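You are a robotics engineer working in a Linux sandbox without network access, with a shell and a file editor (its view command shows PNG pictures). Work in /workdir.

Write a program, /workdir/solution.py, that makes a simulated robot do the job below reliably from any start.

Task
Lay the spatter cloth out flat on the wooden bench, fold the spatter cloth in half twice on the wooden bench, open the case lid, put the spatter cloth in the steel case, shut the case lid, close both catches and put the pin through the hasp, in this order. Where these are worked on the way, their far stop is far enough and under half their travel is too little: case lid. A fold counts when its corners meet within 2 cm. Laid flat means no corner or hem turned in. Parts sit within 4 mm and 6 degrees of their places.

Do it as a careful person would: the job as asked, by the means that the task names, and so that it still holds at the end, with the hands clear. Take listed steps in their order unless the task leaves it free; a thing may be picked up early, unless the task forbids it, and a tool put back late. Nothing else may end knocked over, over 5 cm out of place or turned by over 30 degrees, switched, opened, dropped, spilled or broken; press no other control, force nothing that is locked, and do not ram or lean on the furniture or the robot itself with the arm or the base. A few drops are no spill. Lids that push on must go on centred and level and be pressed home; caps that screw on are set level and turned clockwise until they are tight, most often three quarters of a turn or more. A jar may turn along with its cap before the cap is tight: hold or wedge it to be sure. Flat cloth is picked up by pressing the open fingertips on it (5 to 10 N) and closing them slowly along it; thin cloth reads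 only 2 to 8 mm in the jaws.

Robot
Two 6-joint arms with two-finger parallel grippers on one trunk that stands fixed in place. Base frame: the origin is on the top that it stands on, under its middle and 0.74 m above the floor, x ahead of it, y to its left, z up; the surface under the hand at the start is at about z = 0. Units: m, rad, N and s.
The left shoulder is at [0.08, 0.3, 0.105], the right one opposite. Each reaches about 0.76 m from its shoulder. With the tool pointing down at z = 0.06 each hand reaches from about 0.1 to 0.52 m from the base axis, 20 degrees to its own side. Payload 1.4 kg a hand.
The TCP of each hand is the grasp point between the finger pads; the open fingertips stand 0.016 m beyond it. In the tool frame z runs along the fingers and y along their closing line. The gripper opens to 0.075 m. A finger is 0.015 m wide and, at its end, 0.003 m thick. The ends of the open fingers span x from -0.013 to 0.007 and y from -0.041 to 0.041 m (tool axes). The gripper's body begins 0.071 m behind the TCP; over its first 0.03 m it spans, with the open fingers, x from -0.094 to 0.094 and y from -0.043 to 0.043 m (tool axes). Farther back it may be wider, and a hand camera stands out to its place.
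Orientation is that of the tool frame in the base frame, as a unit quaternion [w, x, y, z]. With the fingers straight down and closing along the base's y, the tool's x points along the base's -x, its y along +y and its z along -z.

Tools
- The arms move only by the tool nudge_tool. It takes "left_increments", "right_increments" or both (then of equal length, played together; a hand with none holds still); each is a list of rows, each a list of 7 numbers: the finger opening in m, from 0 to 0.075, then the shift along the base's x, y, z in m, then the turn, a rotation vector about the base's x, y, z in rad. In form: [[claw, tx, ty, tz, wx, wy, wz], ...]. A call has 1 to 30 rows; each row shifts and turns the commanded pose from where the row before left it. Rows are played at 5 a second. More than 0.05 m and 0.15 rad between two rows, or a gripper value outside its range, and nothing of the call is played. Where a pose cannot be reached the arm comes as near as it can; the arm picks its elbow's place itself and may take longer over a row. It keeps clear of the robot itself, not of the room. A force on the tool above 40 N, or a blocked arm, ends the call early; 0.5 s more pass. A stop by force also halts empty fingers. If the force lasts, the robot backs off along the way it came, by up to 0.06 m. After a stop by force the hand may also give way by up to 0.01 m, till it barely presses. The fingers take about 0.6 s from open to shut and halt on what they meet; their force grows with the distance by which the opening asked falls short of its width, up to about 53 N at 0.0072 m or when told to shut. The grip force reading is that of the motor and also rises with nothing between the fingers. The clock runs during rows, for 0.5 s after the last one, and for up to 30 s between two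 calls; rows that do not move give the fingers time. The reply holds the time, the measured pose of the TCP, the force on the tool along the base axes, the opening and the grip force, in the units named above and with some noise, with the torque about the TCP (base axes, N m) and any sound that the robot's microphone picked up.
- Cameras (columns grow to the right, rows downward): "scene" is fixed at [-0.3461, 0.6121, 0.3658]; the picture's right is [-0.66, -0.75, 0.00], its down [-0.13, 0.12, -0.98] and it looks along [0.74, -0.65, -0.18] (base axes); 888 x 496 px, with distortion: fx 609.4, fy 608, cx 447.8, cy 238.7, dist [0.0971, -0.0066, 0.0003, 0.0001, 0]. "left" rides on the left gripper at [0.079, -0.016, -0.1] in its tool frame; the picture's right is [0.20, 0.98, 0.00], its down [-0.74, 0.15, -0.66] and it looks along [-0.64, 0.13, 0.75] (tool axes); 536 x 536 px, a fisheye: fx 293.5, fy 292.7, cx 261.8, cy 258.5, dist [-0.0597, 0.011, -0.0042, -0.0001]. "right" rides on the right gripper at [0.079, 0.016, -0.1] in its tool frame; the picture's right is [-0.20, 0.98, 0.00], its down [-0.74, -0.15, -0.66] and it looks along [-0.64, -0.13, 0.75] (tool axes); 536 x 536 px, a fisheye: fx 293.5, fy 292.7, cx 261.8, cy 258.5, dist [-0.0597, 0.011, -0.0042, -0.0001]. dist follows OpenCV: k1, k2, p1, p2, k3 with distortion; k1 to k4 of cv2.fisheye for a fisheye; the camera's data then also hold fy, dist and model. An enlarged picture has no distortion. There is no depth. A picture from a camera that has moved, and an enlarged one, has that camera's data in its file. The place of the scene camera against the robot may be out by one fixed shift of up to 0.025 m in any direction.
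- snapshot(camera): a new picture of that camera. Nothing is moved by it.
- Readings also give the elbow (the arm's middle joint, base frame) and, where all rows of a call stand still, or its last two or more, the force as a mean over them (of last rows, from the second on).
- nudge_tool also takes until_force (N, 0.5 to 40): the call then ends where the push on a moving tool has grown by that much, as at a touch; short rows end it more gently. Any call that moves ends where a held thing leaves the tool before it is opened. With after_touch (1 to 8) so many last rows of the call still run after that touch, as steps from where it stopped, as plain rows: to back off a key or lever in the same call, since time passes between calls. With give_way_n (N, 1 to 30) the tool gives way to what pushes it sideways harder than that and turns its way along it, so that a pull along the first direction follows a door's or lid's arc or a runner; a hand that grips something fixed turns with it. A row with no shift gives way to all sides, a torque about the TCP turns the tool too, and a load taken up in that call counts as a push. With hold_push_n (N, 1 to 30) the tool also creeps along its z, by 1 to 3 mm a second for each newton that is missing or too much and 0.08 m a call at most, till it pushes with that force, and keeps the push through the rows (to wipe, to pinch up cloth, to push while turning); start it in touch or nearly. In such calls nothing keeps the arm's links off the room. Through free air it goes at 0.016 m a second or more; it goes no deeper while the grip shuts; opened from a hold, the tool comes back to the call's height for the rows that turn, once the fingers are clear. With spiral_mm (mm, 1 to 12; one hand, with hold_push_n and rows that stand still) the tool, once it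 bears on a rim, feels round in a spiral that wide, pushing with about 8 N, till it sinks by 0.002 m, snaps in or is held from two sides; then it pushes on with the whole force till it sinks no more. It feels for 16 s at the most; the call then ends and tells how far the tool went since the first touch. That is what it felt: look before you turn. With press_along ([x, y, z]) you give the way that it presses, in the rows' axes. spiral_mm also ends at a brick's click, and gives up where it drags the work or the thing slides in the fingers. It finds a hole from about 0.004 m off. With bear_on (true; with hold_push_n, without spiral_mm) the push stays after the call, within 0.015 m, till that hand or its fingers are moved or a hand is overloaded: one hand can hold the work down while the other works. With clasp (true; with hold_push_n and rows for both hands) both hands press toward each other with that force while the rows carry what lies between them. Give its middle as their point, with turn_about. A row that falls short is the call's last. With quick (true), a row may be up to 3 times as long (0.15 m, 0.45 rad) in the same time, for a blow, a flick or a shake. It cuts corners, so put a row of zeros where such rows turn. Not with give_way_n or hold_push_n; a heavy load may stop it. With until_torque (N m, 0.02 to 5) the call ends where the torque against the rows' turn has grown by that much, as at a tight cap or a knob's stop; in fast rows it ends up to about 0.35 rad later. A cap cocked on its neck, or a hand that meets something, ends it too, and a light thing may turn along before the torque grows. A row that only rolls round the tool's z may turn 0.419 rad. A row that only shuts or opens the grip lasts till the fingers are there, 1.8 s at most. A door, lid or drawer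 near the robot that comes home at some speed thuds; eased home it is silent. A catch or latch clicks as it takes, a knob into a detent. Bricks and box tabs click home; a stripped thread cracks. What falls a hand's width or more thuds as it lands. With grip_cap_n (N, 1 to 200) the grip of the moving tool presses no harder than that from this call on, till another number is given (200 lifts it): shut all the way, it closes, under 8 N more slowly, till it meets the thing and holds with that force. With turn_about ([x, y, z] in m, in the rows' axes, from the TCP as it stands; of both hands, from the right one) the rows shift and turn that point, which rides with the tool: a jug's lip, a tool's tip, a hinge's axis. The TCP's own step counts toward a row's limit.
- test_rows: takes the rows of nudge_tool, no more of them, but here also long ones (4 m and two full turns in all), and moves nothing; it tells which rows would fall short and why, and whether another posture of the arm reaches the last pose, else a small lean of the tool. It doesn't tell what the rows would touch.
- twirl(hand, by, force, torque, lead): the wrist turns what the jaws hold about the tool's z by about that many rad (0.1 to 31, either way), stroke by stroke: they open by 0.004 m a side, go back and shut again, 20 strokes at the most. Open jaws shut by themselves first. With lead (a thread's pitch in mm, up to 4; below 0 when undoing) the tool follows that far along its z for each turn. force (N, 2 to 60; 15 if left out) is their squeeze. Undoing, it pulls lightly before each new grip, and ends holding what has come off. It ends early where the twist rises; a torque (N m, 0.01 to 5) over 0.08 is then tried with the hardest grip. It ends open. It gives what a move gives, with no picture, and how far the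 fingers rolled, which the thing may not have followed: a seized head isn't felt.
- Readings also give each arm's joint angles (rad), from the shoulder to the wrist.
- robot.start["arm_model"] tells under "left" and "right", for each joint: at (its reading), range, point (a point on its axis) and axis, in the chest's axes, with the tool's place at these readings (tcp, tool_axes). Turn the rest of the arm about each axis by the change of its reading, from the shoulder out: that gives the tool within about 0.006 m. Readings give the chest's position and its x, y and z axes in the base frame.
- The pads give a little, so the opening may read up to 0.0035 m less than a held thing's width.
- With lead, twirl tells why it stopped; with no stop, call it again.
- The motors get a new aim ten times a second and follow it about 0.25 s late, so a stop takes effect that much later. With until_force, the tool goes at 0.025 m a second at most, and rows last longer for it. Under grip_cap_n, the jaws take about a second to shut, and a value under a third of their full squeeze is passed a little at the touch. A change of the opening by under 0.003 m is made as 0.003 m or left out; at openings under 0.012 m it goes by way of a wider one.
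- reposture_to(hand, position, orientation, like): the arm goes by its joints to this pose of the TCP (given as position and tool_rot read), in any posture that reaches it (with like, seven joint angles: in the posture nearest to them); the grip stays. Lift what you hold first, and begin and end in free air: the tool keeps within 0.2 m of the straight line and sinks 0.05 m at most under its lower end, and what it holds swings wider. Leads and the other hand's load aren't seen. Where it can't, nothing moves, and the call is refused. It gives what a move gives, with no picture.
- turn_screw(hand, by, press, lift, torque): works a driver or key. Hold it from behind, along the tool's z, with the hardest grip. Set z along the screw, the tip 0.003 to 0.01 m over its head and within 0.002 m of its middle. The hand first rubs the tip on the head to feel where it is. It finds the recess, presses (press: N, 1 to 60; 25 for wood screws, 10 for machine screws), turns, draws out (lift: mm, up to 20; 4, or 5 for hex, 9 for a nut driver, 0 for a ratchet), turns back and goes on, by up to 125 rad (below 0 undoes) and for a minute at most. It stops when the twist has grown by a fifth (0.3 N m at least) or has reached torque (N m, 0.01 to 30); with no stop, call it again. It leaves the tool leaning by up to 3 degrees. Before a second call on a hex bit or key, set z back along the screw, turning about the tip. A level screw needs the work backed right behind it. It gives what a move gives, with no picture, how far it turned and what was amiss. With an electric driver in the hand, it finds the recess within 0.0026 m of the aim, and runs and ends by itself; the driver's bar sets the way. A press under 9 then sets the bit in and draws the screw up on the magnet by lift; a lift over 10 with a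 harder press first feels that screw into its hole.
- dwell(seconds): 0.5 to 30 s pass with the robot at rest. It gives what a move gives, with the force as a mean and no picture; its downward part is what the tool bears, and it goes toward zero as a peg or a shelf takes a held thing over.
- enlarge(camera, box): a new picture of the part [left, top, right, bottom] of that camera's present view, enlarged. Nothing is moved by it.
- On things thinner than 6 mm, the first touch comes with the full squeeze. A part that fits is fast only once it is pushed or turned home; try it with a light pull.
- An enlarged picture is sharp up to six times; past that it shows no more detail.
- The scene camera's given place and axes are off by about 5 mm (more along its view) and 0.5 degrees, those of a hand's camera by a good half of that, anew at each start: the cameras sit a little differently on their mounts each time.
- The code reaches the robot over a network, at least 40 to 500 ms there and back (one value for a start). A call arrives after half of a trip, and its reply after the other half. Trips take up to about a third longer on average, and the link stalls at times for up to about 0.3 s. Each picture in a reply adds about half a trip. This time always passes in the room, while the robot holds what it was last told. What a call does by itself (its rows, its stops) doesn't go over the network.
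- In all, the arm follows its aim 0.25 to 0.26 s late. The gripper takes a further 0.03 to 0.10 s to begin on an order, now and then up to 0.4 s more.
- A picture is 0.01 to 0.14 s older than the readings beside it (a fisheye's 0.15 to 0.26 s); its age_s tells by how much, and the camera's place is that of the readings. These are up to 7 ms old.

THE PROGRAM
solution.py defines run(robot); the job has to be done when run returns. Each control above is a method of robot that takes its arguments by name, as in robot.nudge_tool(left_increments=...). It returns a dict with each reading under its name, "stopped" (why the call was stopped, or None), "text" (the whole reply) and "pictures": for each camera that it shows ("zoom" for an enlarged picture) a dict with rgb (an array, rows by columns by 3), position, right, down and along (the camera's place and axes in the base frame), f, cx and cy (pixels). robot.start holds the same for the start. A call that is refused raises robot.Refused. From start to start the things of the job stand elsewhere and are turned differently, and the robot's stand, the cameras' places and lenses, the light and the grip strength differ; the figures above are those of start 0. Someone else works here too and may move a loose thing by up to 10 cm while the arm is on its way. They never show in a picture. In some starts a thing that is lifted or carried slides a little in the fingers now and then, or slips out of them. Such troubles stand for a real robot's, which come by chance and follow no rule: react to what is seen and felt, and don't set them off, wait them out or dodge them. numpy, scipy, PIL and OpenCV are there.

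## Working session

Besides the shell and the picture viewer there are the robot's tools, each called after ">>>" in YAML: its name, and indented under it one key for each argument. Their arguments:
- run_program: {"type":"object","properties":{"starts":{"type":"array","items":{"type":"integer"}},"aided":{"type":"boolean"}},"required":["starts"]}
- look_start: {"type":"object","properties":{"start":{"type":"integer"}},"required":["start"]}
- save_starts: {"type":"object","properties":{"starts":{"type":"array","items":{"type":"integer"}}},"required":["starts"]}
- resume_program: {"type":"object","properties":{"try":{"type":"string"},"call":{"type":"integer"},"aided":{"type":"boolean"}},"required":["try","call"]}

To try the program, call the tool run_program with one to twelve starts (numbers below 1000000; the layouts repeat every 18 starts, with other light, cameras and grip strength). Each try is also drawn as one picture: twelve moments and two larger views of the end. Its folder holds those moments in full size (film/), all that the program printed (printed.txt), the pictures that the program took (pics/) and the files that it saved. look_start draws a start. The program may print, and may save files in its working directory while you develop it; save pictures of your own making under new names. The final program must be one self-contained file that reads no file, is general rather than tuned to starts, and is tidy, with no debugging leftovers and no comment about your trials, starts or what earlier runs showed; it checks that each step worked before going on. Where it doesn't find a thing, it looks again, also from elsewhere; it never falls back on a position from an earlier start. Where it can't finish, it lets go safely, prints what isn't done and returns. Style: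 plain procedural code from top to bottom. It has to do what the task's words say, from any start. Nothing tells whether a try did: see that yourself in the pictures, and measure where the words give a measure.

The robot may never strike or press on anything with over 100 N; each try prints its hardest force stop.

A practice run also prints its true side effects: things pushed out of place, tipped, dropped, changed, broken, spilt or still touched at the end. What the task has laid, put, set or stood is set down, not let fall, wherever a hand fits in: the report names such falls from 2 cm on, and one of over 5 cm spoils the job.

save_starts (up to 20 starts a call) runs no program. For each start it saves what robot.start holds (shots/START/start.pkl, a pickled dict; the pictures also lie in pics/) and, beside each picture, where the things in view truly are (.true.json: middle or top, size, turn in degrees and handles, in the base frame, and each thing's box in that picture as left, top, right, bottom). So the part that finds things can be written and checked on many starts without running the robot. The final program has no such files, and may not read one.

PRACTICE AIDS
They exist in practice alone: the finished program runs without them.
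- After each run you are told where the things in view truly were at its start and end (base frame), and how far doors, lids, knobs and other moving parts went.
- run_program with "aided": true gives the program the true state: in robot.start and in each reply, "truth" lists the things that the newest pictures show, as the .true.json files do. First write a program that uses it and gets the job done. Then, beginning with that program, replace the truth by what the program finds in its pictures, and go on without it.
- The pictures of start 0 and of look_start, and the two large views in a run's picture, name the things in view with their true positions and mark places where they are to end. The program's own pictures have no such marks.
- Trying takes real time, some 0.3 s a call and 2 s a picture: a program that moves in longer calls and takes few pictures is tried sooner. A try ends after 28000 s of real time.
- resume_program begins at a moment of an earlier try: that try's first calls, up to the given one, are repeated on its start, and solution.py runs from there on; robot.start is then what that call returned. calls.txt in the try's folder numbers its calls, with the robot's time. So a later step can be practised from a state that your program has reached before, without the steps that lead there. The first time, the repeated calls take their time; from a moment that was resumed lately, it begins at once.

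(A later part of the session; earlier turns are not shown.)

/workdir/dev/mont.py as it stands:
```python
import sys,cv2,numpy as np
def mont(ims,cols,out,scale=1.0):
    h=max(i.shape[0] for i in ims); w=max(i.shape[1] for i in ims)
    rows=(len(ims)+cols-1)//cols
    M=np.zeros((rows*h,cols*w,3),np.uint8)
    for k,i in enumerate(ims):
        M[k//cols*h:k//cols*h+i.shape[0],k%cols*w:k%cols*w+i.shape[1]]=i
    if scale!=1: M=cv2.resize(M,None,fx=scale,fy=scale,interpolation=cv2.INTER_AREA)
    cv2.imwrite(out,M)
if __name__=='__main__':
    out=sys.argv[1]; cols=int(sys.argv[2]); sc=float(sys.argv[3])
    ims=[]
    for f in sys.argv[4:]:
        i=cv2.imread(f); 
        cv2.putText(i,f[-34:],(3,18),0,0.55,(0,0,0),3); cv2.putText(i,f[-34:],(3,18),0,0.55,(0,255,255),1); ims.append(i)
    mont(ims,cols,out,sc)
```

```bash
cd /workdir; python3 -c "
import json,cv2
for s in range(18):
    for c in ['scene','left','right']:
        for t in json.load(open(f'shots/{s}/pics/000_{c}.true.json'))['things']:
            if 'catch' in t['name'] or (s in (7,8,17) and ('weld' in t['name'] or 'leaflet' in t['name'])): print(s,c,t)
a=cv2.imread('shots/7/pics/000_scene.png')[150:380,400:680]; b=cv2.imread('shots/9/pics/000_scene.png')[170:400,380:660]
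import numpy as np
cv2.imwrite('dev/a.png',cv2.resize(np.hstack([a,b]),None,fx=3,fy=3,interpolation=cv2.INTER_CUBIC))
"
python3 dev/mont.py dev/b.png 6 0.6 $(for i in `seq 0 17`; do echo shots/$i/pics/000_right.png; done)
```

```text
1 scene {'name': 'far case catch', 'centre': [0.39, -0.053, 0.03], 'handles': [[0.39, -0.07, 0.033]], 'moves': 'turns', 'axis': [1.0, 0.0, 0.0], 'pivot': [0.39, -0.023, 0.015], 'now': 50.0, 'shut_open': [0.0, 50.0], 'box': [278, 321, 299, 330]}
1 left {'name': 'far case catch', 'centre': [0.39, -0.053, 0.03], 'handles': [[0.39, -0.07, 0.033]], 'moves': 'turns', 'axis': [1.0, 0.0, 0.0], 'pivot': [0.39, -0.023, 0.015], 'now': 50.0, 'shut_open': [0.0, 50.0]}
1 right {'name': 'far case catch', 'centre': [0.39, -0.053, 0.03], 'handles': [[0.39, -0.07, 0.033]], 'moves': 'turns', 'axis': [1.0, 0.0, 0.0], 'pivot': [0.39, -0.023, 0.015], 'now': 50.0, 'shut_open': [0.0, 50.0], 'box': [486, 106, 532, 168]}
2 scene {'name': 'far case catch', 'centre': [0.39, -0.053, 0.03], 'handles': [[0.39, -0.07, 0.033]], 'moves': 'turns', 'axis': [1.0, 0.0, 0.0], 'pivot': [0.39, -0.023, 0.015], 'now': 50.0, 'shut_open': [0.0, 50.0], 'box': [341, 296, 357, 299]}
2 left {'name': 'far case catch', 'centre': [0.39, -0.053, 0.03], 'handles': [[0.39, -0.07, 0.033]], 'moves': 'turns', 'axis': [1.0, 0.0, 0.0], 'pivot': [0.39, -0.023, 0.015], 'now': 50.0, 'shut_open': [0.0, 50.0]}
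2 right {'name': 'far case catch', 'centre': [0.39, -0.053, 0.03], 'handles': [[0.39, -0.07, 0.033]], 'moves': 'turns', 'axis': [1.0, 0.0, 0.0], 'pivot': [0.39, -0.023, 0.015], 'now': 50.0, 'shut_open': [0.0, 50.0], 'box': [487, 127, 527, 181]}
3 scene {'name': 'far case catch', 'centre': [0.44, -0.103, 0.03], 'handles': [[0.44, -0.12, 0.033]], 'moves': 'turns', 'axis': [1.0, 0.0, 0.0], 'pivot': [0.44, -0.073, 0.015], 'now': 50.0, 'shut_open': [0.0, 50.0], 'box': [314, 280, 330, 288]}
3 left {'name': 'far case catch', 'centre': [0.44, -0.103, 0.03], 'handles': [[0.44, -0.12, 0.033]], 'moves': 'turns', 'axis': [1.0, 0.0, 0.0], 'pivot': [0.44, -0.073, 0.015], 'now': 50.0, 'shut_open': [0.0, 50.0]}
3 right {'name': 'far case catch', 'centre': [0.44, -0.103, 0.03], 'handles': [[0.44, -0.12, 0.033]], 'moves': 'turns', 'axis': [1.0, 0.0, 0.0], 'pivot': [0.44, -0.073, 0.015], 'now': 50.0, 'shut_open': [0.0, 50.0], 'box': [463, 158, 508, 221]}
5 scene {'name': 'far case catch', 'centre': [0.39, -0.053, 0.03], 'handles': [[0.39, -0.07, 0.033]], 'moves': 'turns', 'axis': [1.0, 0.0, 0.0], 'pivot': [0.39, -0.023, 0.015], 'now': 50.0, 'shut_open': [0.0, 50.0], 'box': [277, 326, 298, 336]}
5 left {'name': 'far case catch', 'centre': [0.39, -0.053, 0.03], 'handles': [[0.39, -0.07, 0.033]], 'moves': 'turns', 'axis': [1.0, 0.0, 0.0], 'pivot': [0.39, -0.023, 0.015], 'now': 50.0, 'shut_open': [0.0, 50.0]}
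5 right {'name': 'far case catch', 'centre': [0.39, -0.053, 0.03], 'handles': [[0.39, -0.07, 0.033]], 'moves': 'turns', 'axis': [1.0, 0.0, 0.0], 'pivot': [0.39, -0.023, 0.015], 'now': 50.0, 'shut_open': [0.0, 50.0], 'box': [488, 116, 532, 177]}
7 scene {'name': 'near case catch', 'centre': [0.35, -0.103, 0.03], 'handles': [[0.35, -0.12, 0.033]], 'moves': 'turns', 'axis': [1.0, 0.0, 0.0], 'pivot': [0.35, -0.073, 0.015], 'now': 50.0, 'shut_open': [0.0, 50.0], 'box': [496, 306, 517, 333]}
7 left {'name': 'near case catch', 'centre': [0.35, -0.103, 0.03], 'handles': [[0.35, -0.12, 0.033]], 'moves': 'turns', 'axis': [1.0, 0.0, 0.0], 'pivot': [0.35, -0.073, 0.015], 'now': 50.0, 'shut_open': [0.0, 50.0]}
7 right {'name': 'near case catch', 'centre': [0.35, -0.103, 0.03], 'handles': [[0.35, -0.12, 0.033]], 'moves': 'turns', 'axis': [1.0, 0.0, 0.0], 'pivot': [0.35, -0.073, 0.015], 'now': 50.0, 'shut_open': [0.0, 50.0], 'box': [453, 60, 513, 129]}
8 scene {'name': 'box leaflet', 'centre': [0.539, -0.26, 0.133], 'size': [0.42, 0.193, 0.265], 'yaw': -90.0, 'tilt': 0, 'foot_top_z': [0.0, 0.265], 'box': [192, 127, 303, 315]}
8 scene {'name': 'tee weld sample', 'centre': [0.245, -0.415, 0.022], 'size': [0.05, 0.036, 0.024], 'yaw': -90.0, 'tilt': 0, 'foot_top_z': [0.01, 0.034], 'box': [375, 216, 391, 232]}
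8 scene {'name': 'corner weld sample', 'centre': [0.245, -0.495, 0.022], 'size': [0.05, 0.028, 0.024], 'yaw': -90.0, 'tilt': 0, 'foot_top_z': [0.01, 0.034], 'box': [374, 205, 387, 220]}
8 left {'name': 'box leaflet', 'centre': [0.539, -0.26, 0.133], 'size': [0.42, 0.193, 0.265], 'yaw': -90.0, 'tilt': 0, 'foot_top_z': [0.0, 0.265], 'box': [-46, 151, 31, 327]}
8 left {'name': 'tee weld sample', 'centre': [0.245, -0.415, 0.022], 'size': [0.05, 0.036, 0.024], 'yaw': -90.0, 'tilt': 0, 'foot_top_z': [0.01, 0.034]}
8 left {'name': 'corner weld sample', 'centre': [0.245, -0.495, 0.022], 'size': [0.05, 0.028, 0.024], 'yaw': -90.0, 'tilt': 0, 'foot_top_z': [0.01, 0.034]}
8 right {'name': 'box leaflet', 'centre': [0.539, -0.26, 0.133], 'size': [0.42, 0.193, 0.265], 'yaw': -90.0, 'tilt': 0, 'foot_top_z': [0.0, 0.265], 'box': [78, 162, 568, 542]}
8 right {'name': 'tee weld sample', 'centre': [0.245, -0.415, 0.022], 'size': [0.05, 0.036, 0.024], 'yaw': -90.0, 'tilt': 0, 'foot_top_z': [0.01, 0.034], 'box': [19, 2, 121, 94]}
8 right {'name': 'corner weld sample', 'centre': [0.245, -0.495, 0.022], 'size': [0.05, 0.028, 0.024], 'yaw': -90.0, 'tilt': 0, 'foot_top_z': [0.01, 0.034], 'box': [-16, 54, 48, 128]}
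11 scene {'name': 'far case catch', 'centre': [0.39, -0.053, 0.03], 'handles': [[0.39, -0.07, 0.033]], 'moves': 'turns', 'axis': [1.0, 0.0, 0.0], 'pivot': [0.39, -0.023, 0.015], 'now': 50.0, 'shut_open': [0.0, 50.0], 'box': [492, 312, 516, 333]}
11 left {'name': 'far case catch', 'centre': [0.39, -0.053, 0.03], 'handles': [[0.39, -0.07, 0.033]], 'moves': 'turns', 'axis': [1.0, 0.0, 0.0], 'pivot': [0.39, -0.023, 0.015], 'now': 50.0, 'shut_open': [0.0, 50.0]}
11 right {'name': 'far case catch', 'centre': [0.39, -0.053, 0.03], 'handles': [[0.39, -0.07, 0.033]], 'moves': 'turns', 'axis': [1.0, 0.0, 0.0], 'pivot': [0.39, -0.023, 0.015], 'now': 50.0, 'shut_open': [0.0, 50.0], 'box': [497, 115, 542, 179]}
12 scene {'name': 'near case catch', 'centre': [0.35, -0.103, 0.03], 'handles': [[0.35, -0.12, 0.033]], 'moves': 'turns', 'axis': [1.0, 0.0, 0.0], 'pivot': [0.35, -0.073, 0.015], 'now': 50.0, 'shut_open': [0.0, 50.0], 'box': [462, 291, 478, 313]}
12 left {'name': 'near case catch', 'centre': [0.35, -0.103, 0.03], 'handles': [[0.35, -0.12, 0.033]], 'moves': 'turns', 'axis': [1.0, 0.0, 0.0], 'pivot': [0.35, -0.073, 0.015], 'now': 50.0, 'shut_open': [0.0, 50.0]}
12 right {'name': 'near case catch', 'centre': [0.35, -0.103, 0.03], 'handles': [[0.35, -0.12, 0.033]], 'moves': 'turns', 'axis': [1.0, 0.0, 0.0], 'pivot': [0.35, -0.073, 0.015], 'now': 50.0, 'shut_open': [0.0, 50.0], 'box': [452, 60, 512, 128]}
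14 scene {'name': 'far case catch', 'centre': [0.39, -0.053, 0.03], 'handles': [[0.39, -0.07, 0.033]], 'moves': 'turns', 'axis': [1.0, 0.0, 0.0], 'pivot': [0.39, -0.023, 0.015], 'now': 50.0, 'shut_open': [0.0, 50.0], 'box': [466, 311, 486, 328]}
14 left {'name': 'far case catch', 'centre': [0.39, -0.053, 0.03], 'handles': [[0.39, -0.07, 0.033]], 'moves': 'turns', 'axis': [1.0, 0.0, 0.0], 'pivot': [0.39, -0.023, 0.015], 'now': 50.0, 'shut_open': [0.0, 50.0]}
14 right {'name': 'far case catch', 'centre': [0.39, -0.053, 0.03], 'handles': [[0.39, -0.07, 0.033]], 'moves': 'turns', 'axis': [1.0, 0.0, 0.0], 'pivot': [0.39, -0.023, 0.015], 'now': 50.0, 'shut_open': [0.0, 50.0], 'box': [489, 88, 539, 155]}
17 scene {'name': 'box leaflet', 'centre': [0.539, -0.21, 0.133], 'size': [0.42, 0.193, 0.265], 'yaw': -90.0, 'tilt': 0, 'foot_top_z': [0.0, 0.265], 'box': [433, 177, 625, 314]}
17 scene {'name': 'tee weld sample', 'centre': [0.245, -0.365, 0.022], 'size': [0.05, 0.036, 0.024], 'yaw': -90.0, 'tilt': 0, 'foot_top_z': [0.01, 0.034], 'box': [644, 307, 670, 324]}
17 scene {'name': 'corner weld sample', 'centre': [0.245, -0.445, 0.022], 'size': [0.05, 0.028, 0.024], 'yaw': -90.0, 'tilt': 0, 'foot_top_z': [0.01, 0.034]}
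17 scene {'name': 'far case catch', 'centre': [0.39, 0.047, 0.03], 'handles': [[0.39, 0.03, 0.033]], 'moves': 'turns', 'axis': [1.0, 0.0, 0.0], 'pivot': [0.39, 0.077, 0.015], 'now': 50.0, 'shut_open': [0.0, 50.0], 'box': [446, 301, 464, 314]}
17 scene {'name': 'butt weld sample', 'centre': [0.16, -0.339, 0.018], 'size': [0.028, 0.05, 0.016], 'yaw': -90.0, 'tilt': 0, 'foot_top_z': [0.01, 0.026], 'box': [662, 323, 680, 340]}
17 left {'name': 'box leaflet', 'centre': [0.539, -0.21, 0.133], 'size': [0.42, 0.193, 0.265], 'yaw': -90.0, 'tilt': 0, 'foot_top_z': [0.0, 0.265], 'box': [-43, 149, 44, 356]}
17 left {'name': 'tee weld sample', 'centre': [0.245, -0.365, 0.022], 'size': [0.05, 0.036, 0.024], 'yaw': -90.0, 'tilt': 0, 'foot_top_z': [0.01, 0.034]}
17 left {'name': 'corner weld sample', 'centre': [0.245, -0.445, 0.022], 'size': [0.05, 0.028, 0.024], 'yaw': -90.0, 'tilt': 0, 'foot_top_z': [0.01, 0.034]}
17 left {'name': 'far case catch', 'centre': [0.39, 0.047, 0.03], 'handles': [[0.39, 0.03, 0.033]], 'moves': 'turns', 'axis': [1.0, 0.0, 0.0], 'pivot': [0.39, 0.077, 0.015], 'now': 50.0, 'shut_open': [0.0, 50.0], 'box': [-29, 123, 4, 176]}
17 left {'name': 'butt weld sample', 'centre': [0.16, -0.339, 0.018], 'size': [0.028, 0.05, 0.016], 'yaw': -90.0, 'tilt': 0, 'foot_top_z': [0.01, 0.026]}
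17 right {'name': 'box leaflet', 'centre': [0.539, -0.21, 0.133], 'size': [0.42, 0.193, 0.265], 'yaw': -90.0, 'tilt': 0, 'foot_top_z': [0.0, 0.265], 'box': [144, 134, 566, 549]}
17 right {'name': 'tee weld sample', 'centre': [0.245, -0.365, 0.022], 'size': [0.05, 0.036, 0.024], 'yaw': -90.0, 'tilt': 0, 'foot_top_z': [0.01, 0.034], 'box': [72, -16, 177, 64]}
17 right {'name': 'corner weld sample', 'centre': [0.245, -0.445, 0.022], 'size': [0.05, 0.028, 0.024], 'yaw': -90.0, 'tilt': 0, 'foot_top_z': [0.01, 0.034], 'box': [18, 31, 93, 104]}
17 right {'name': 'far case catch', 'centre': [0.39, 0.047, 0.03], 'handles': [[0.39, 0.03, 0.033]], 'moves': 'turns', 'axis': [1.0, 0.0, 0.0], 'pivot': [0.39, 0.077, 0.015], 'now': 50.0, 'shut_open': [0.0, 50.0], 'box': [550, 134, 559, 153]}
17 right {'name': 'butt weld sample', 'centre': [0.16, -0.339, 0.018], 'size': [0.028, 0.05, 0.016], 'yaw': -90.0, 'tilt': 0, 'foot_top_z': [0.01, 0.026]}
```

View /workdir/dev/a.png

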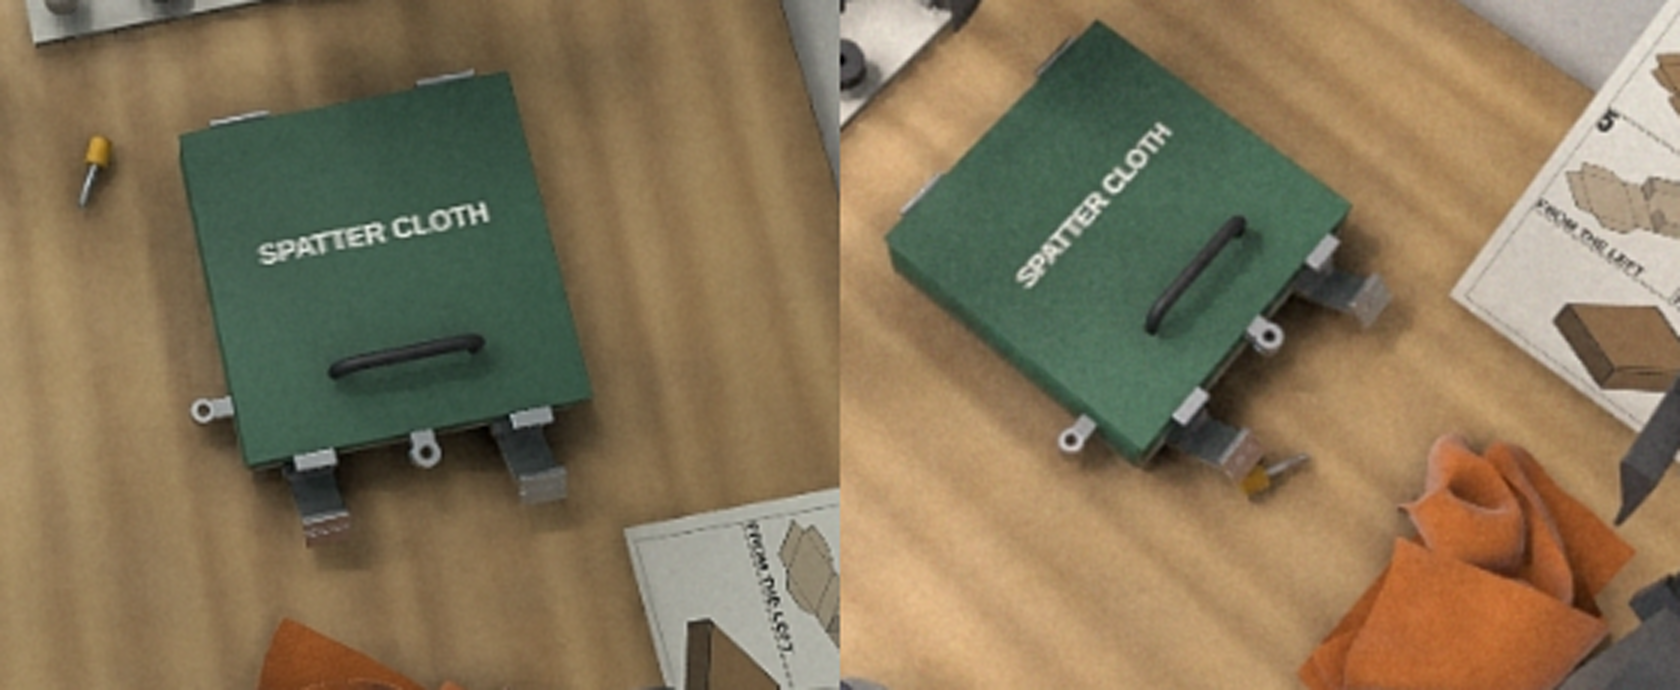

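View /workdir/dev/b.png

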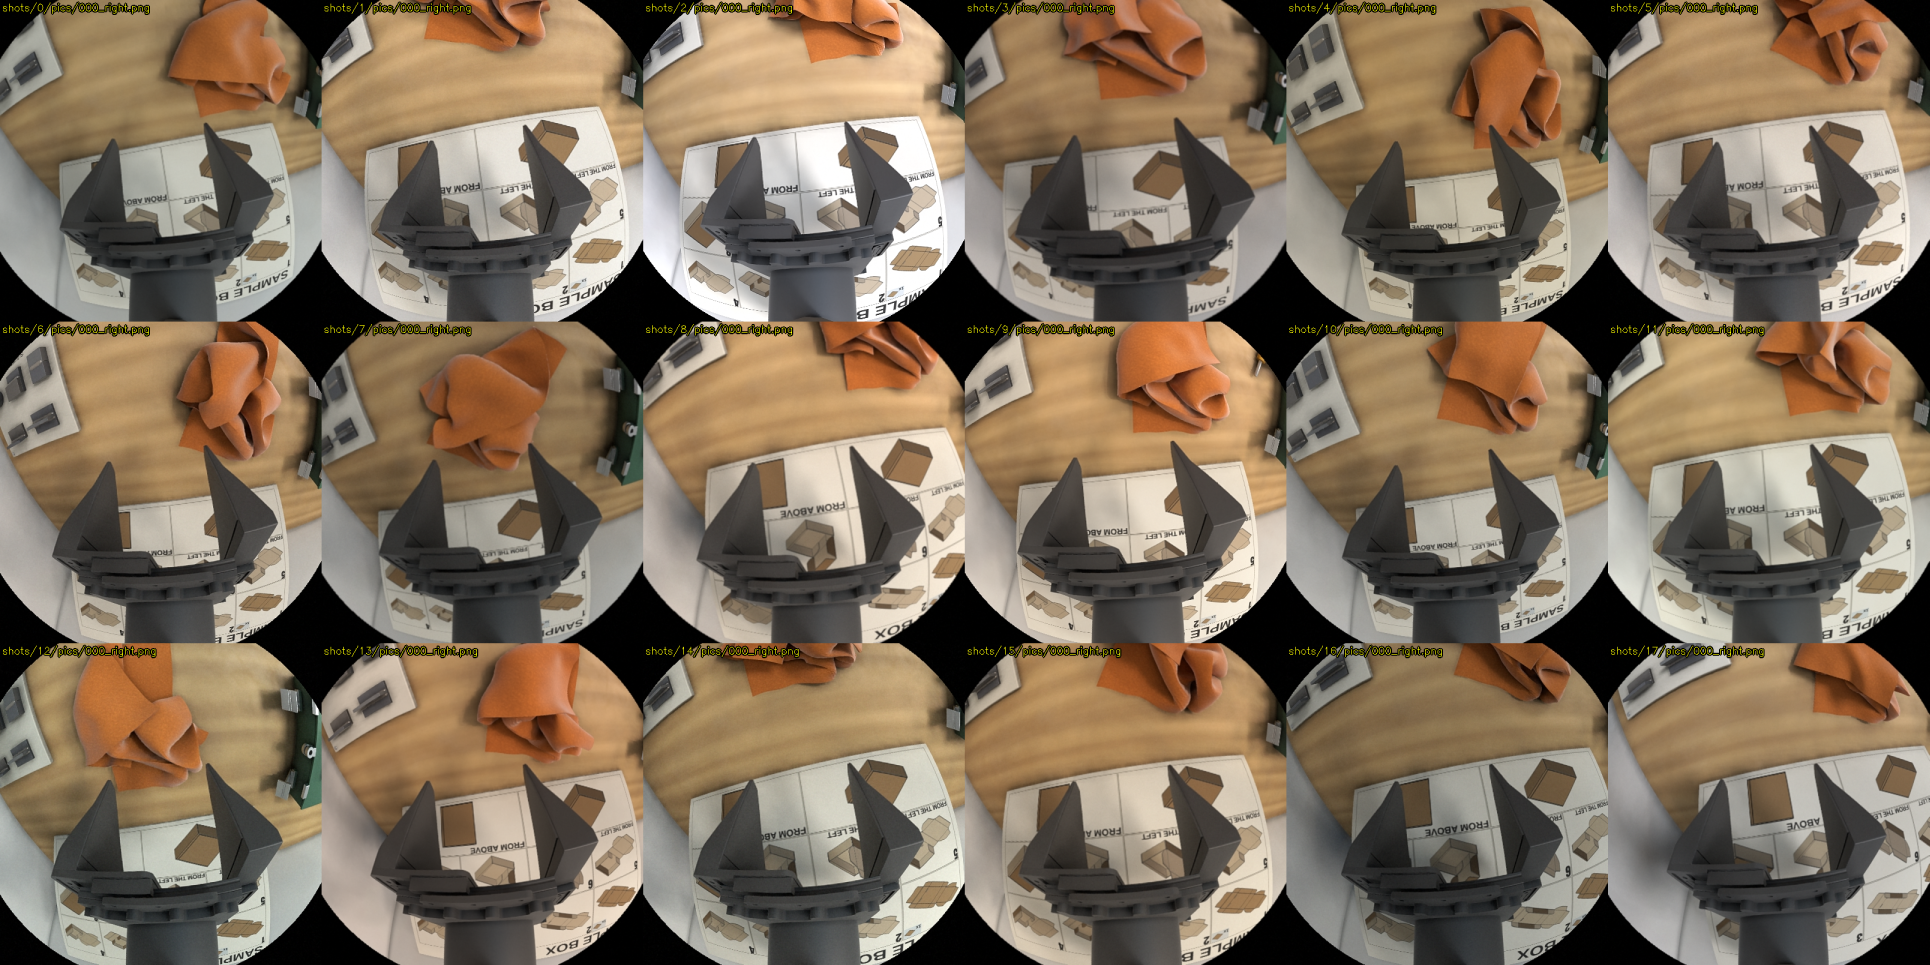

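>>> look_start:
  start: 9

```text
clock: 0.0
left_position: [0.3944, 0.296, 0.1158]
left_tool_rot: [-0.013, -0.001, 1.0, -0.003]
left_force: [-0.1, -1.1, 0.0]
left_moment: [-0.04, 0.01, -0.03]
left_grip_width: 0.075
left_grip_force: 0.1
left_joint angles: [0.007, 0.442, 0.0, 1.325, 1.401, 1.564, 0.01]
left_elbow: [0.1931, 0.2988, 0.3443]
right_position: [0.3977, -0.2967, 0.1206]
right_tool_rot: [-0.012, 0.002, 1.0, 0.002]
right_force: [-0.7, 0.3, -0.3]
right_moment: [0.01, -0.02, -0.03]
right_grip_width: 0.075
right_grip_force: 0.1
right_joint angles: [0.007, 0.456, 0.0, 1.285, 1.426, 1.567, 0.01]
right_elbow: [0.1959, -0.299, 0.342]
chest position: [-0.0, -0.0001, 0.1051]
chest axes: [[1.0, 0.0, 0.0], [0.0, 1.0, 0.0], [0.0, 0.0, 1.0]]
pictures: runs/002_start9/pics/000_scene.png, runs/002_start9/pics/000_right.png, runs/002_start9/pics/000_left.png
```

View /workdir/runs/002_start9/pics/000_scene.png

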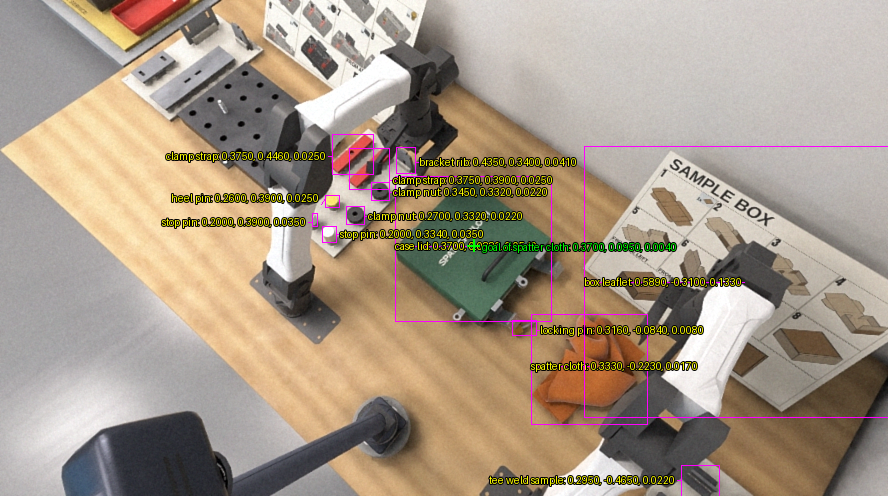

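```bash
cd /workdir; ls -R runs | head -30; python3 -c "
import json
for s in (9,7,17,13,8):
  print(s)
  for t in json.load(open(f'shots/{s}/pics/000_right.true.json'))['things']:
    print('  ',{k:v for k,v in t.items() if k not in ('box',)})
" | cut -c1-260 | grep -v clamp | grep -v heel
```

```text
runs:
002_start9

runs/002_start9:
pics

runs/002_start9/pics:
000_left.json
000_left.png
000_right.json
000_right.png
000_scene.json
000_scene.png
9
   {'name': 'spatter cloth', 'centre': [0.333, -0.223, 0.017], 'corners': [[0.223, -0.171, 0.001], [0.216, -0.24, 0.013], [0.426, -0.289, 0.001], [0.415, -0.161, 0.006]], 'top_z': 0.054, 'own_corners': [[0.349, -0.159, 0.001], [0.426, -0.289, 0.001], [0.328, -
   {'name': 'wooden bench', 'top': [0.295, 0.2, 0.0], 'size': [1.65, 0.79], 'yaw': 90.0}
   {'name': 'case lid', 'centre': [0.37, 0.088, 0.054], 'handles': [[0.37, 0.03, 0.081]], 'moves': 'turns', 'axis': [-1.0, 0.0, 0.0], 'pivot': [0.37, 0.21, 0.05], 'now': -0.0, 'shut_open': [0.0, 102.0]}
   {'name': 'steel case', 'top': [0.37, 0.095, 0.004], 'size': [0.212, 0.212], 'yaw': 0.0}
   {'name': 'locking pin', 'centre': [0.316, -0.084, 0.008], 'size': [0.015, 0.015, 0.05], 'yaw': -116.0, 'tilt': 90, 'foot_top_z': [0.0, 0.015]}
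   {'name': 'bracket rib', 'centre': [0.435, 0.34, 0.041], 'size': [0.052, 0.006, 0.062], 'yaw': -90.0, 'tilt': 0, 'foot_top_z': [0.01, 0.072]}
   {'name': 'box leaflet', 'centre': [0.589, -0.31, 0.133], 'size': [0.42, 0.193, 0.265], 'yaw': -90.0, 'tilt': 0, 'foot_top_z': [0.0, 0.265]}
   {'name': 'stop pin', 'centre': [0.2, 0.334, 0.035], 'size': [0.025, 0.025, 0.045], 'yaw': -90.0, 'tilt': 0, 'foot_top_z': [0.012, 0.057]}
   {'name': 'tee weld sample', 'centre': [0.295, -0.465, 0.022], 'size': [0.05, 0.036, 0.024], 'yaw': -90.0, 'tilt': 0, 'foot_top_z': [0.01, 0.034]}
   {'name': 'stop pin', 'centre': [0.2, 0.39, 0.035], 'size': [0.025, 0.025, 0.045], 'yaw': -90.0, 'tilt': 0, 'foot_top_z': [0.012, 0.057]}
7
   {'name': 'spatter cloth', 'centre': [0.381, -0.283, 0.021], 'corners': [[0.31, -0.298, 0.028], [0.417, -0.383, 0.001], [0.485, -0.263, 0.009], [0.313, -0.163, 0.004]], 'top_z': 0.066, 'own_corners': [[0.446, -0.232, 0.002], [0.417, -0.383, 0.001], [0.398, -
   {'name': 'wooden bench', 'top': [0.345, 0.15, 0.0], 'size': [1.65, 0.79], 'yaw': 90.0}
   {'name': 'case lid', 'centre': [0.42, 0.038, 0.054], 'handles': [[0.42, -0.02, 0.081]], 'moves': 'turns', 'axis': [-1.0, 0.0, 0.0], 'pivot': [0.42, 0.16, 0.05], 'now': -0.0, 'shut_open': [0.0, 102.0]}
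   {'name': 'steel case', 'top': [0.42, 0.045, 0.004], 'size': [0.212, 0.212], 'yaw': 0.0}
   {'name': 'locking pin', 'centre': [0.248, 0.154, 0.008], 'size': [0.015, 0.015, 0.05], 'yaw': 152.0, 'tilt': 90, 'foot_top_z': [0.0, 0.015]}
   {'name': 'bracket rib', 'centre': [0.485, 0.29, 0.041], 'size': [0.052, 0.006, 0.062], 'yaw': -90.0, 'tilt': 0, 'foot_top_z': [0.01, 0.072]}
   {'name': 'stop pin', 'centre': [0.25, 0.284, 0.035], 'size': [0.025, 0.025, 0.045], 'yaw': -90.0, 'tilt': 0, 'foot_top_z': [0.012, 0.057]}
   {'name': 'stop pin', 'centre': [0.25, 0.34, 0.035], 'size': [0.025, 0.025, 0.045], 'yaw': -90.0, 'tilt': 0, 'foot_top_z': [0.012, 0.057]}
   {'name': 'stop pin', 'centre': [0.25, 0.396, 0.035], 'size': [0.025, 0.025, 0.045], 'yaw': -90.0, 'tilt': 0, 'foot_top_z': [0.012, 0.057]}
   {'name': 'near case catch', 'centre': [0.35, -0.103, 0.03], 'handles': [[0.35, -0.12, 0.033]], 'moves': 'turns', 'axis': [1.0, 0.0, 0.0], 'pivot': [0.35, -0.073, 0.015], 'now': 50.0, 'shut_open': [0.0, 50.0]}
17
   {'name': 'spatter cloth', 'centre': [0.3, -0.147, 0.019], 'corners': [[0.171, -0.121, 0.013], [0.374, -0.229, 0.001], [0.386, -0.097, 0.007], [0.203, -0.057, 0.001]], 'top_z': 0.066, 'own_corners': [[0.337, -0.094, 0.001], [0.374, -0.229, 0.001], [0.361, -0
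   {'name': 'wooden bench', 'top': [0.245, 0.3, 0.0], 'size': [1.65, 0.79], 'yaw': 90.0}
   {'name': 'case lid', 'centre': [0.32, 0.188, 0.054], 'handles': [[0.32, 0.13, 0.081]], 'moves': 'turns', 'axis': [-1.0, 0.0, 0.0], 'pivot': [0.32, 0.31, 0.05], 'now': -0.0, 'shut_open': [0.0, 102.0]}
   {'name': 'steel case', 'top': [0.32, 0.195, 0.004], 'size': [0.212, 0.212], 'yaw': 0.0}
   {'name': 'locking pin', 'centre': [0.078, 0.104, 0.008], 'size': [0.015, 0.015, 0.05], 'yaw': -110.0, 'tilt': 90, 'foot_top_z': [0.0, 0.015]}
   {'name': 'bracket rib', 'centre': [0.385, 0.44, 0.041], 'size': [0.052, 0.006, 0.062], 'yaw': -90.0, 'tilt': 0, 'foot_top_z': [0.01, 0.072]}
   {'name': 'box leaflet', 'centre': [0.539, -0.21, 0.133], 'size': [0.42, 0.193, 0.265], 'yaw': -90.0, 'tilt': 0, 'foot_top_z': [0.0, 0.265]}
   {'name': 'steel case', 'centre': [0.306, 0.183, 0.025], 'size': [0.252, 0.247, 0.05], 'yaw': 0.0, 'tilt': 0, 'foot_top_z': [0.0, 0.05]}
   {'name': 'tee weld sample', 'centre': [0.245, -0.365, 0.022], 'size': [0.05, 0.036, 0.024], 'yaw': -90.0, 'tilt': 0, 'foot_top_z': [0.01, 0.034]}
   {'name': 'corner weld sample', 'centre': [0.245, -0.445, 0.022], 'size': [0.05, 0.028, 0.024], 'yaw': -90.0, 'tilt': 0, 'foot_top_z': [0.01, 0.034]}
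   {'name': 'far case catch', 'centre': [0.39, 0.047, 0.03], 'handles': [[0.39, 0.03, 0.033]], 'moves': 'turns', 'axis': [1.0, 0.0, 0.0], 'pivot': [0.39, 0.077, 0.015], 'now': 50.0, 'shut_open': [0.0, 50.0]}
   {'name': 'butt weld sample', 'centre': [0.16, -0.339, 0.018], 'size': [0.028, 0.05, 0.016], 'yaw': -90.0, 'tilt': 0, 'foot_top_z': [0.01, 0.026]}
13
   {'name': 'spatter cloth', 'centre': [0.361, -0.21, 0.019], 'corners': [[0.249, -0.203, 0.005], [0.424, -0.295, 0.001], [0.441, -0.17, 0.001], [0.274, -0.135, 0.001]], 'top_z': 0.064, 'own_corners': [[0.395, -0.155, 0.001], [0.424, -0.295, 0.001], [0.381, -0
   {'name': 'wooden bench', 'top': [0.295, 0.25, 0.0], 'size': [1.65, 0.79], 'yaw': 90.0}
   {'name': 'case lid', 'centre': [0.37, 0.138, 0.054], 'handles': [[0.37, 0.08, 0.081]], 'moves': 'turns', 'axis': [-1.0, 0.0, 0.0], 'pivot': [0.37, 0.26, 0.05], 'now': -0.0, 'shut_open': [0.0, 102.0]}
   {'name': 'steel case', 'top': [0.37, 0.145, 0.004], 'size': [0.212, 0.212], 'yaw': 0.0}
   {'name': 'locking pin', 'centre': [0.31, -0.034, 0.008], 'size': [0.015, 0.015, 0.05], 'yaw': -85.0, 'tilt': 90, 'foot_top_z': [0.0, 0.015]}
   {'name': 'bracket rib', 'centre': [0.435, 0.39, 0.041], 'size': [0.052, 0.006, 0.062], 'yaw': -90.0, 'tilt': 0, 'foot_top_z': [0.01, 0.072]}
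   {'name': 'tee weld sample', 'centre': [0.295, -0.415, 0.022], 'size': [0.05, 0.036, 0.024], 'yaw': -90.0, 'tilt': 0, 'foot_top_z': [0.01, 0.034]}
   {'name': 'steel case', 'centre': [0.356, 0.133, 0.025], 'size': [0.252, 0.247, 0.05], 'yaw': 0.0, 'tilt': 0, 'foot_top_z': [0.0, 0.05]}
   {'name': 'box leaflet', 'centre': [0.589, -0.26, 0.133], 'size': [0.42, 0.193, 0.265], 'yaw': -90.0, 'tilt': 0, 'foot_top_z': [0.0, 0.265]}
   {'name': 'butt weld sample', 'centre': [0.21, -0.389, 0.018], 'size': [0.028, 0.05, 0.016], 'yaw': -90.0, 'tilt': 0, 'foot_top_z': [0.01, 0.026]}
   {'name': 'stop pin', 'centre': [0.2, 0.384, 0.035], 'size': [0.025, 0.025, 0.045], 'yaw': -90.0, 'tilt': 0, 'foot_top_z': [0.012, 0.057]}
8
   {'name': 'spatter cloth', 'centre': [0.272, -0.174, 0.015], 'corners': [[0.171, -0.112, 0.001], [0.158, -0.204, 0.001], [0.373, -0.231, 0.002], [0.35, -0.106, 0.001]], 'top_z': 0.049, 'own_corners': [[0.309, -0.096, 0.001], [0.373, -0.231, 0.002], [0.261, -
   {'name': 'wooden bench', 'top': [0.245, 0.25, 0.0], 'size': [1.65, 0.79], 'yaw': 90.0}
   {'name': 'case lid', 'centre': [0.32, 0.138, 0.054], 'handles': [[0.32, 0.08, 0.081]], 'moves': 'turns', 'axis': [-1.0, 0.0, 0.0], 'pivot': [0.32, 0.26, 0.05], 'now': -0.0, 'shut_open': [0.0, 102.0]}
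   {'name': 'steel case', 'top': [0.32, 0.145, 0.004], 'size': [0.212, 0.212], 'yaw': 0.0}
   {'name': 'locking pin', 'centre': [0.156, 0.009, 0.008], 'size': [0.015, 0.015, 0.05], 'yaw': -34.0, 'tilt': 90, 'foot_top_z': [0.0, 0.015]}
   {'name': 'bracket rib', 'centre': [0.385, 0.39, 0.041], 'size': [0.052, 0.006, 0.062], 'yaw': -90.0, 'tilt': 0, 'foot_top_z': [0.01, 0.072]}
   {'name': 'box leaflet', 'centre': [0.539, -0.26, 0.133], 'size': [0.42, 0.193, 0.265], 'yaw': -90.0, 'tilt': 0, 'foot_top_z': [0.0, 0.265]}
   {'name': 'steel case', 'centre': [0.306, 0.133, 0.025], 'size': [0.252, 0.247, 0.05], 'yaw': 0.0, 'tilt': 0, 'foot_top_z': [0.0, 0.05]}
   {'name': 'tee weld sample', 'centre': [0.245, -0.415, 0.022], 'size': [0.05, 0.036, 0.024], 'yaw': -90.0, 'tilt': 0, 'foot_top_z': [0.01, 0.034]}
   {'name': 'corner weld sample', 'centre': [0.245, -0.495, 0.022], 'size': [0.05, 0.028, 0.024], 'yaw': -90.0, 'tilt': 0, 'foot_top_z': [0.01, 0.034]}
   {'name': 'stop pin', 'centre': [0.15, 0.384, 0.035], 'size': [0.025, 0.025, 0.045], 'yaw': -90.0, 'tilt': 0, 'foot_top_z': [0.012, 0.057]}
```

```bash
cd /workdir; cat > dev/kin.py <<'E'
import numpy as np, pickle
from scipy.spatial.transform import Rotation as Rot
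from scipy.optimize import least_squares
S0=pickle.load(open('/workdir/shots/0/start.pkl','rb'))
def fk(model,q,chest=np.array([0,0,0.105]),frames=False):
    R=np.eye(3); t=np.zeros(3); pts=[]
    for i in range(7):
        a=np.array(model['axis'][i]); p=np.array(model['point'][i])
        pts.append(R@p+t+chest)
        if not a.any(): continue
        Ri=Rot.from_rotvec(a/np.linalg.norm(a)*(q[i]-model['at'][i])).as_matrix()
        t=R@(p-Ri@p)+t; R=R@Ri
    P=R@np.array(model['tcp'])+t+chest
    A=np.array(model['tool_axes']).T
    if frames: return P,R@A,pts
    return P,R@A
if __name__=='__main__':
    for h in ('left','right'):
        m=S0['arm_model'][h]
        P,R,pts=fk(m,[0,0,0,0,0,np.pi/2,0],frames=True)
        print(h,P.round(4),R.round(4),np.round(pts,4),sep='\n')
    for s in (1,5,9):
        d=pickle.load(open(f'/workdir/shots/{s}/start.pkl','rb'))
        for h in ('left','right'):
            m=d['arm_model'][h]
            P,R,pts=fk(m,[0,0,0,0,0,np.pi/2,0],frames=True)
            q=d[h+'_tool_rot']; Rt=Rot.from_quat([*q[1:],q[0]]).as_matrix()
            c=d['pictures'][h]
            print(s,h,P.round(4),(Rt.T@(c['position']-d[h+'_position'])).round(4),(Rt.T@c['along']).round(3),(Rt.T@c['right']).round(3),c['f'],c['cx'],c['cy'],c['dist'],c['rgb'].shape,d['pictures']['scene']['rgb'].shape,d['pictures']['scene']['f'])
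E
python3 dev/kin.py; python3 - <<'E'
import pickle,numpy as np
from scipy.spatial.transform import Rotation as Rot
for s in range(18):
    d=pickle.load(open(f'/workdir/shots/{s}/start.pkl','rb'))
    h='right'
    q=d[h+'_tool_rot']; Rt=Rot.from_quat([*q[1:],q[0]]).as_matrix()
    c=d['pictures'][h]
    print(s,(Rt.T@(c['position']-d[h+'_position'])).round(4),(Rt.T@c['along']).round(3),(Rt.T@c['right']).round(3),c['f'],c['cx'],c['cy'],c['dist'],c['rgb'].shape,d['pictures']['scene']['f'],d['pictures']['scene']['model'])
E
```

```text
left
[0.064  0.3    0.8543]
[[ 1.e+00 -1.e-04  0.e+00]
 [ 0.e+00  1.e+00 -1.e-04]
 [-0.e+00  1.e-04  1.e+00]]
[[ 0.06    0.3     0.0641]
 [ 0.08    0.3     0.105 ]
 [ 0.08    0.3     0.105 ]
 [ 0.08    0.3     0.369 ]
 [ 0.02    0.3     0.6141]
 [-0.0195  0.3     0.688 ]
 [ 0.02    0.3     0.7234]]
right
[ 0.064  -0.3     0.8543]
[[ 1.e+00  1.e-04 -0.e+00]
 [-1.e-04  1.e+00 -1.e-04]
 [-1.e-04  1.e-04  1.e+00]]
[[ 0.06   -0.3     0.0641]
 [ 0.08   -0.3     0.105 ]
 [ 0.08   -0.3     0.105 ]
 [ 0.08   -0.3     0.369 ]
 [ 0.02   -0.3     0.614 ]
 [-0.0195 -0.3     0.6881]
 [ 0.02   -0.3     0.7234]]
1 left [0.0639 0.3    0.8544] [ 0.079  -0.016  -0.1006] [-0.644  0.132  0.754] [0.203 0.979 0.002] 293.5 261.8 258.5 [-0.0597  0.011  -0.0042 -0.0001] (536, 536, 3) (496, 888, 3) 608.1
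1 right [ 0.0639 -0.3001  0.8544] [ 0.0789  0.0168 -0.1003] [-0.642 -0.134  0.755] [-0.203  0.979  0.   ] 293.5 261.8 258.5 [-0.0597  0.011  -0.0042 -0.0001] (536, 536, 3) (496, 888, 3) 608.1
5 left [0.0639 0.3    0.8543] [ 0.0786 -0.0167 -0.1005] [-0.644  0.133  0.754] [0.203 0.979 0.   ] 293.5 261.8 258.5 [-0.0597  0.011  -0.0042 -0.0001] (536, 536, 3) (496, 888, 3) 603.9
5 right [ 0.064  -0.2999  0.8543] [ 0.0784  0.0167 -0.1002] [-0.644 -0.135  0.753] [-0.203  0.979  0.002] 293.5 261.8 258.5 [-0.0597  0.011  -0.0042 -0.0001] (536, 536, 3) (496, 888, 3) 603.9
9 left [0.0639 0.3001 0.8544] [ 0.0792 -0.0162 -0.1009] [-0.643  0.13   0.755] [0.201 0.98  0.002] 293.5 261.8 258.5 [-0.0597  0.011  -0.0042 -0.0001] (536, 536, 3) (496, 888, 3) 541.1
9 right [ 0.064  -0.3     0.8543] [ 0.0792  0.0163 -0.1007] [-0.642 -0.136  0.754] [-0.205  0.979  0.002] 293.5 261.8 258.5 [-0.0597  0.011  -0.0042 -0.0001] (536, 536, 3) (496, 888, 3) 541.1
0 [ 0.0791  0.0162 -0.1001] [-0.643 -0.134  0.754] [-0.204  0.979 -0.001] 293.5 261.8 258.5 [-0.0597  0.011  -0.0042 -0.0001] (536, 536, 3) 609.4 radial
1 [ 0.0789  0.0168 -0.1003] [-0.642 -0.134  0.755] [-0.203  0.979  0.   ] 293.5 261.8 258.5 [-0.0597  0.011  -0.0042 -0.0001] (536, 536, 3) 608.1 radial
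2 [ 0.0787  0.0167 -0.1005] [-0.644 -0.136  0.753] [-0.204  0.979  0.002] 293.5 261.8 258.5 [-0.0597  0.011  -0.0042 -0.0001] (536, 536, 3) 679.2 radial
3 [ 0.0787  0.0164 -0.1   ] [-0.643 -0.132  0.754] [-0.202  0.979 -0.001] 293.5 261.8 258.5 [-0.0597  0.011  -0.0042 -0.0001] (536, 536, 3) 679.2 radial
4 [ 0.0789  0.0169 -0.1001] [-0.643 -0.135  0.754] [-0.203  0.979  0.002] 293.5 261.8 258.5 [-0.0597  0.011  -0.0042 -0.0001] (536, 536, 3) 622.3 radial
5 [ 0.0784  0.0167 -0.1002] [-0.644 -0.135  0.753] [-0.203  0.979  0.002] 293.5 261.8 258.5 [-0.0597  0.011  -0.0042 -0.0001] (536, 536, 3) 603.9 radial
6 [ 0.0787  0.0164 -0.1001] [-0.643 -0.133  0.755] [-0.204  0.979 -0.001] 293.5 261.8 258.5 [-0.0597  0.011  -0.0042 -0.0001] (536, 536, 3) 679.2 radial
7 [ 0.0786  0.0163 -0.1005] [-0.644 -0.133  0.754] [-0.203  0.979 -0.001] 293.5 261.8 258.5 [-0.0597  0.011  -0.0042 -0.0001] (536, 536, 3) 541.2 radial
8 [ 0.0788  0.0155 -0.1003] [-0.643 -0.132  0.755] [-0.202  0.979 -0.001] 293.5 261.8 258.5 [-0.0597  0.011  -0.0042 -0.0001] (536, 536, 3) 679.2 radial
9 [ 0.0792  0.0163 -0.1007] [-0.642 -0.136  0.754] [-0.205  0.979  0.002] 293.5 261.8 258.5 [-0.0597  0.011  -0.0042 -0.0001] (536, 536, 3) 541.1 radial
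10 [ 0.0784  0.0165 -0.1002] [-0.643 -0.134  0.754] [-0.203  0.979  0.   ] 293.5 261.8 258.5 [-0.0597  0.011  -0.0042 -0.0001] (536, 536, 3) 628.6 radial
11 [ 0.079   0.0161 -0.1001] [-0.644 -0.132  0.754] [-0.202  0.979 -0.002] 293.5 261.8 258.5 [-0.0597  0.011  -0.0042 -0.0001] (536, 536, 3) 673.6 radial
12 [ 0.0792  0.0161 -0.1   ] [-0.644 -0.134  0.754] [-0.201  0.98   0.002] 293.5 261.8 258.5 [-0.0597  0.011  -0.0042 -0.0001] (536, 536, 3) 679.2 radial
13 [ 0.0784  0.0163 -0.1005] [-0.64  -0.134  0.757] [-0.205  0.979 -0.   ] 293.5 261.8 258.5 [-0.0597  0.011  -0.0042 -0.0001] (536, 536, 3) 679.2 radial
14 [ 0.0783  0.0167 -0.1001] [-0.643 -0.133  0.754] [-0.203  0.979  0.   ] 293.5 261.8 258.5 [-0.0597  0.011  -0.0042 -0.0001] (536, 536, 3) 650.3 radial
15 [ 0.0787  0.0167 -0.1004] [-0.644 -0.132  0.754] [-0.202  0.979 -0.001] 293.5 261.8 258.5 [-0.0597  0.011  -0.0042 -0.0001] (536, 536, 3) 603.1 radial
16 [ 0.0784  0.0162 -0.1001] [-0.645 -0.134  0.753] [-0.202  0.979  0.001] 293.5 261.8 258.5 [-0.0597  0.011  -0.0042 -0.0001] (536, 536, 3) 679.2 radial
17 [ 0.0785  0.0162 -0.0999] [-0.643 -0.134  0.754] [-0.205  0.979 -0.001] 293.5 261.8 258.5 [-0.0597  0.011  -0.0042 -0.0001] (536, 536, 3) 679.2 radial
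```

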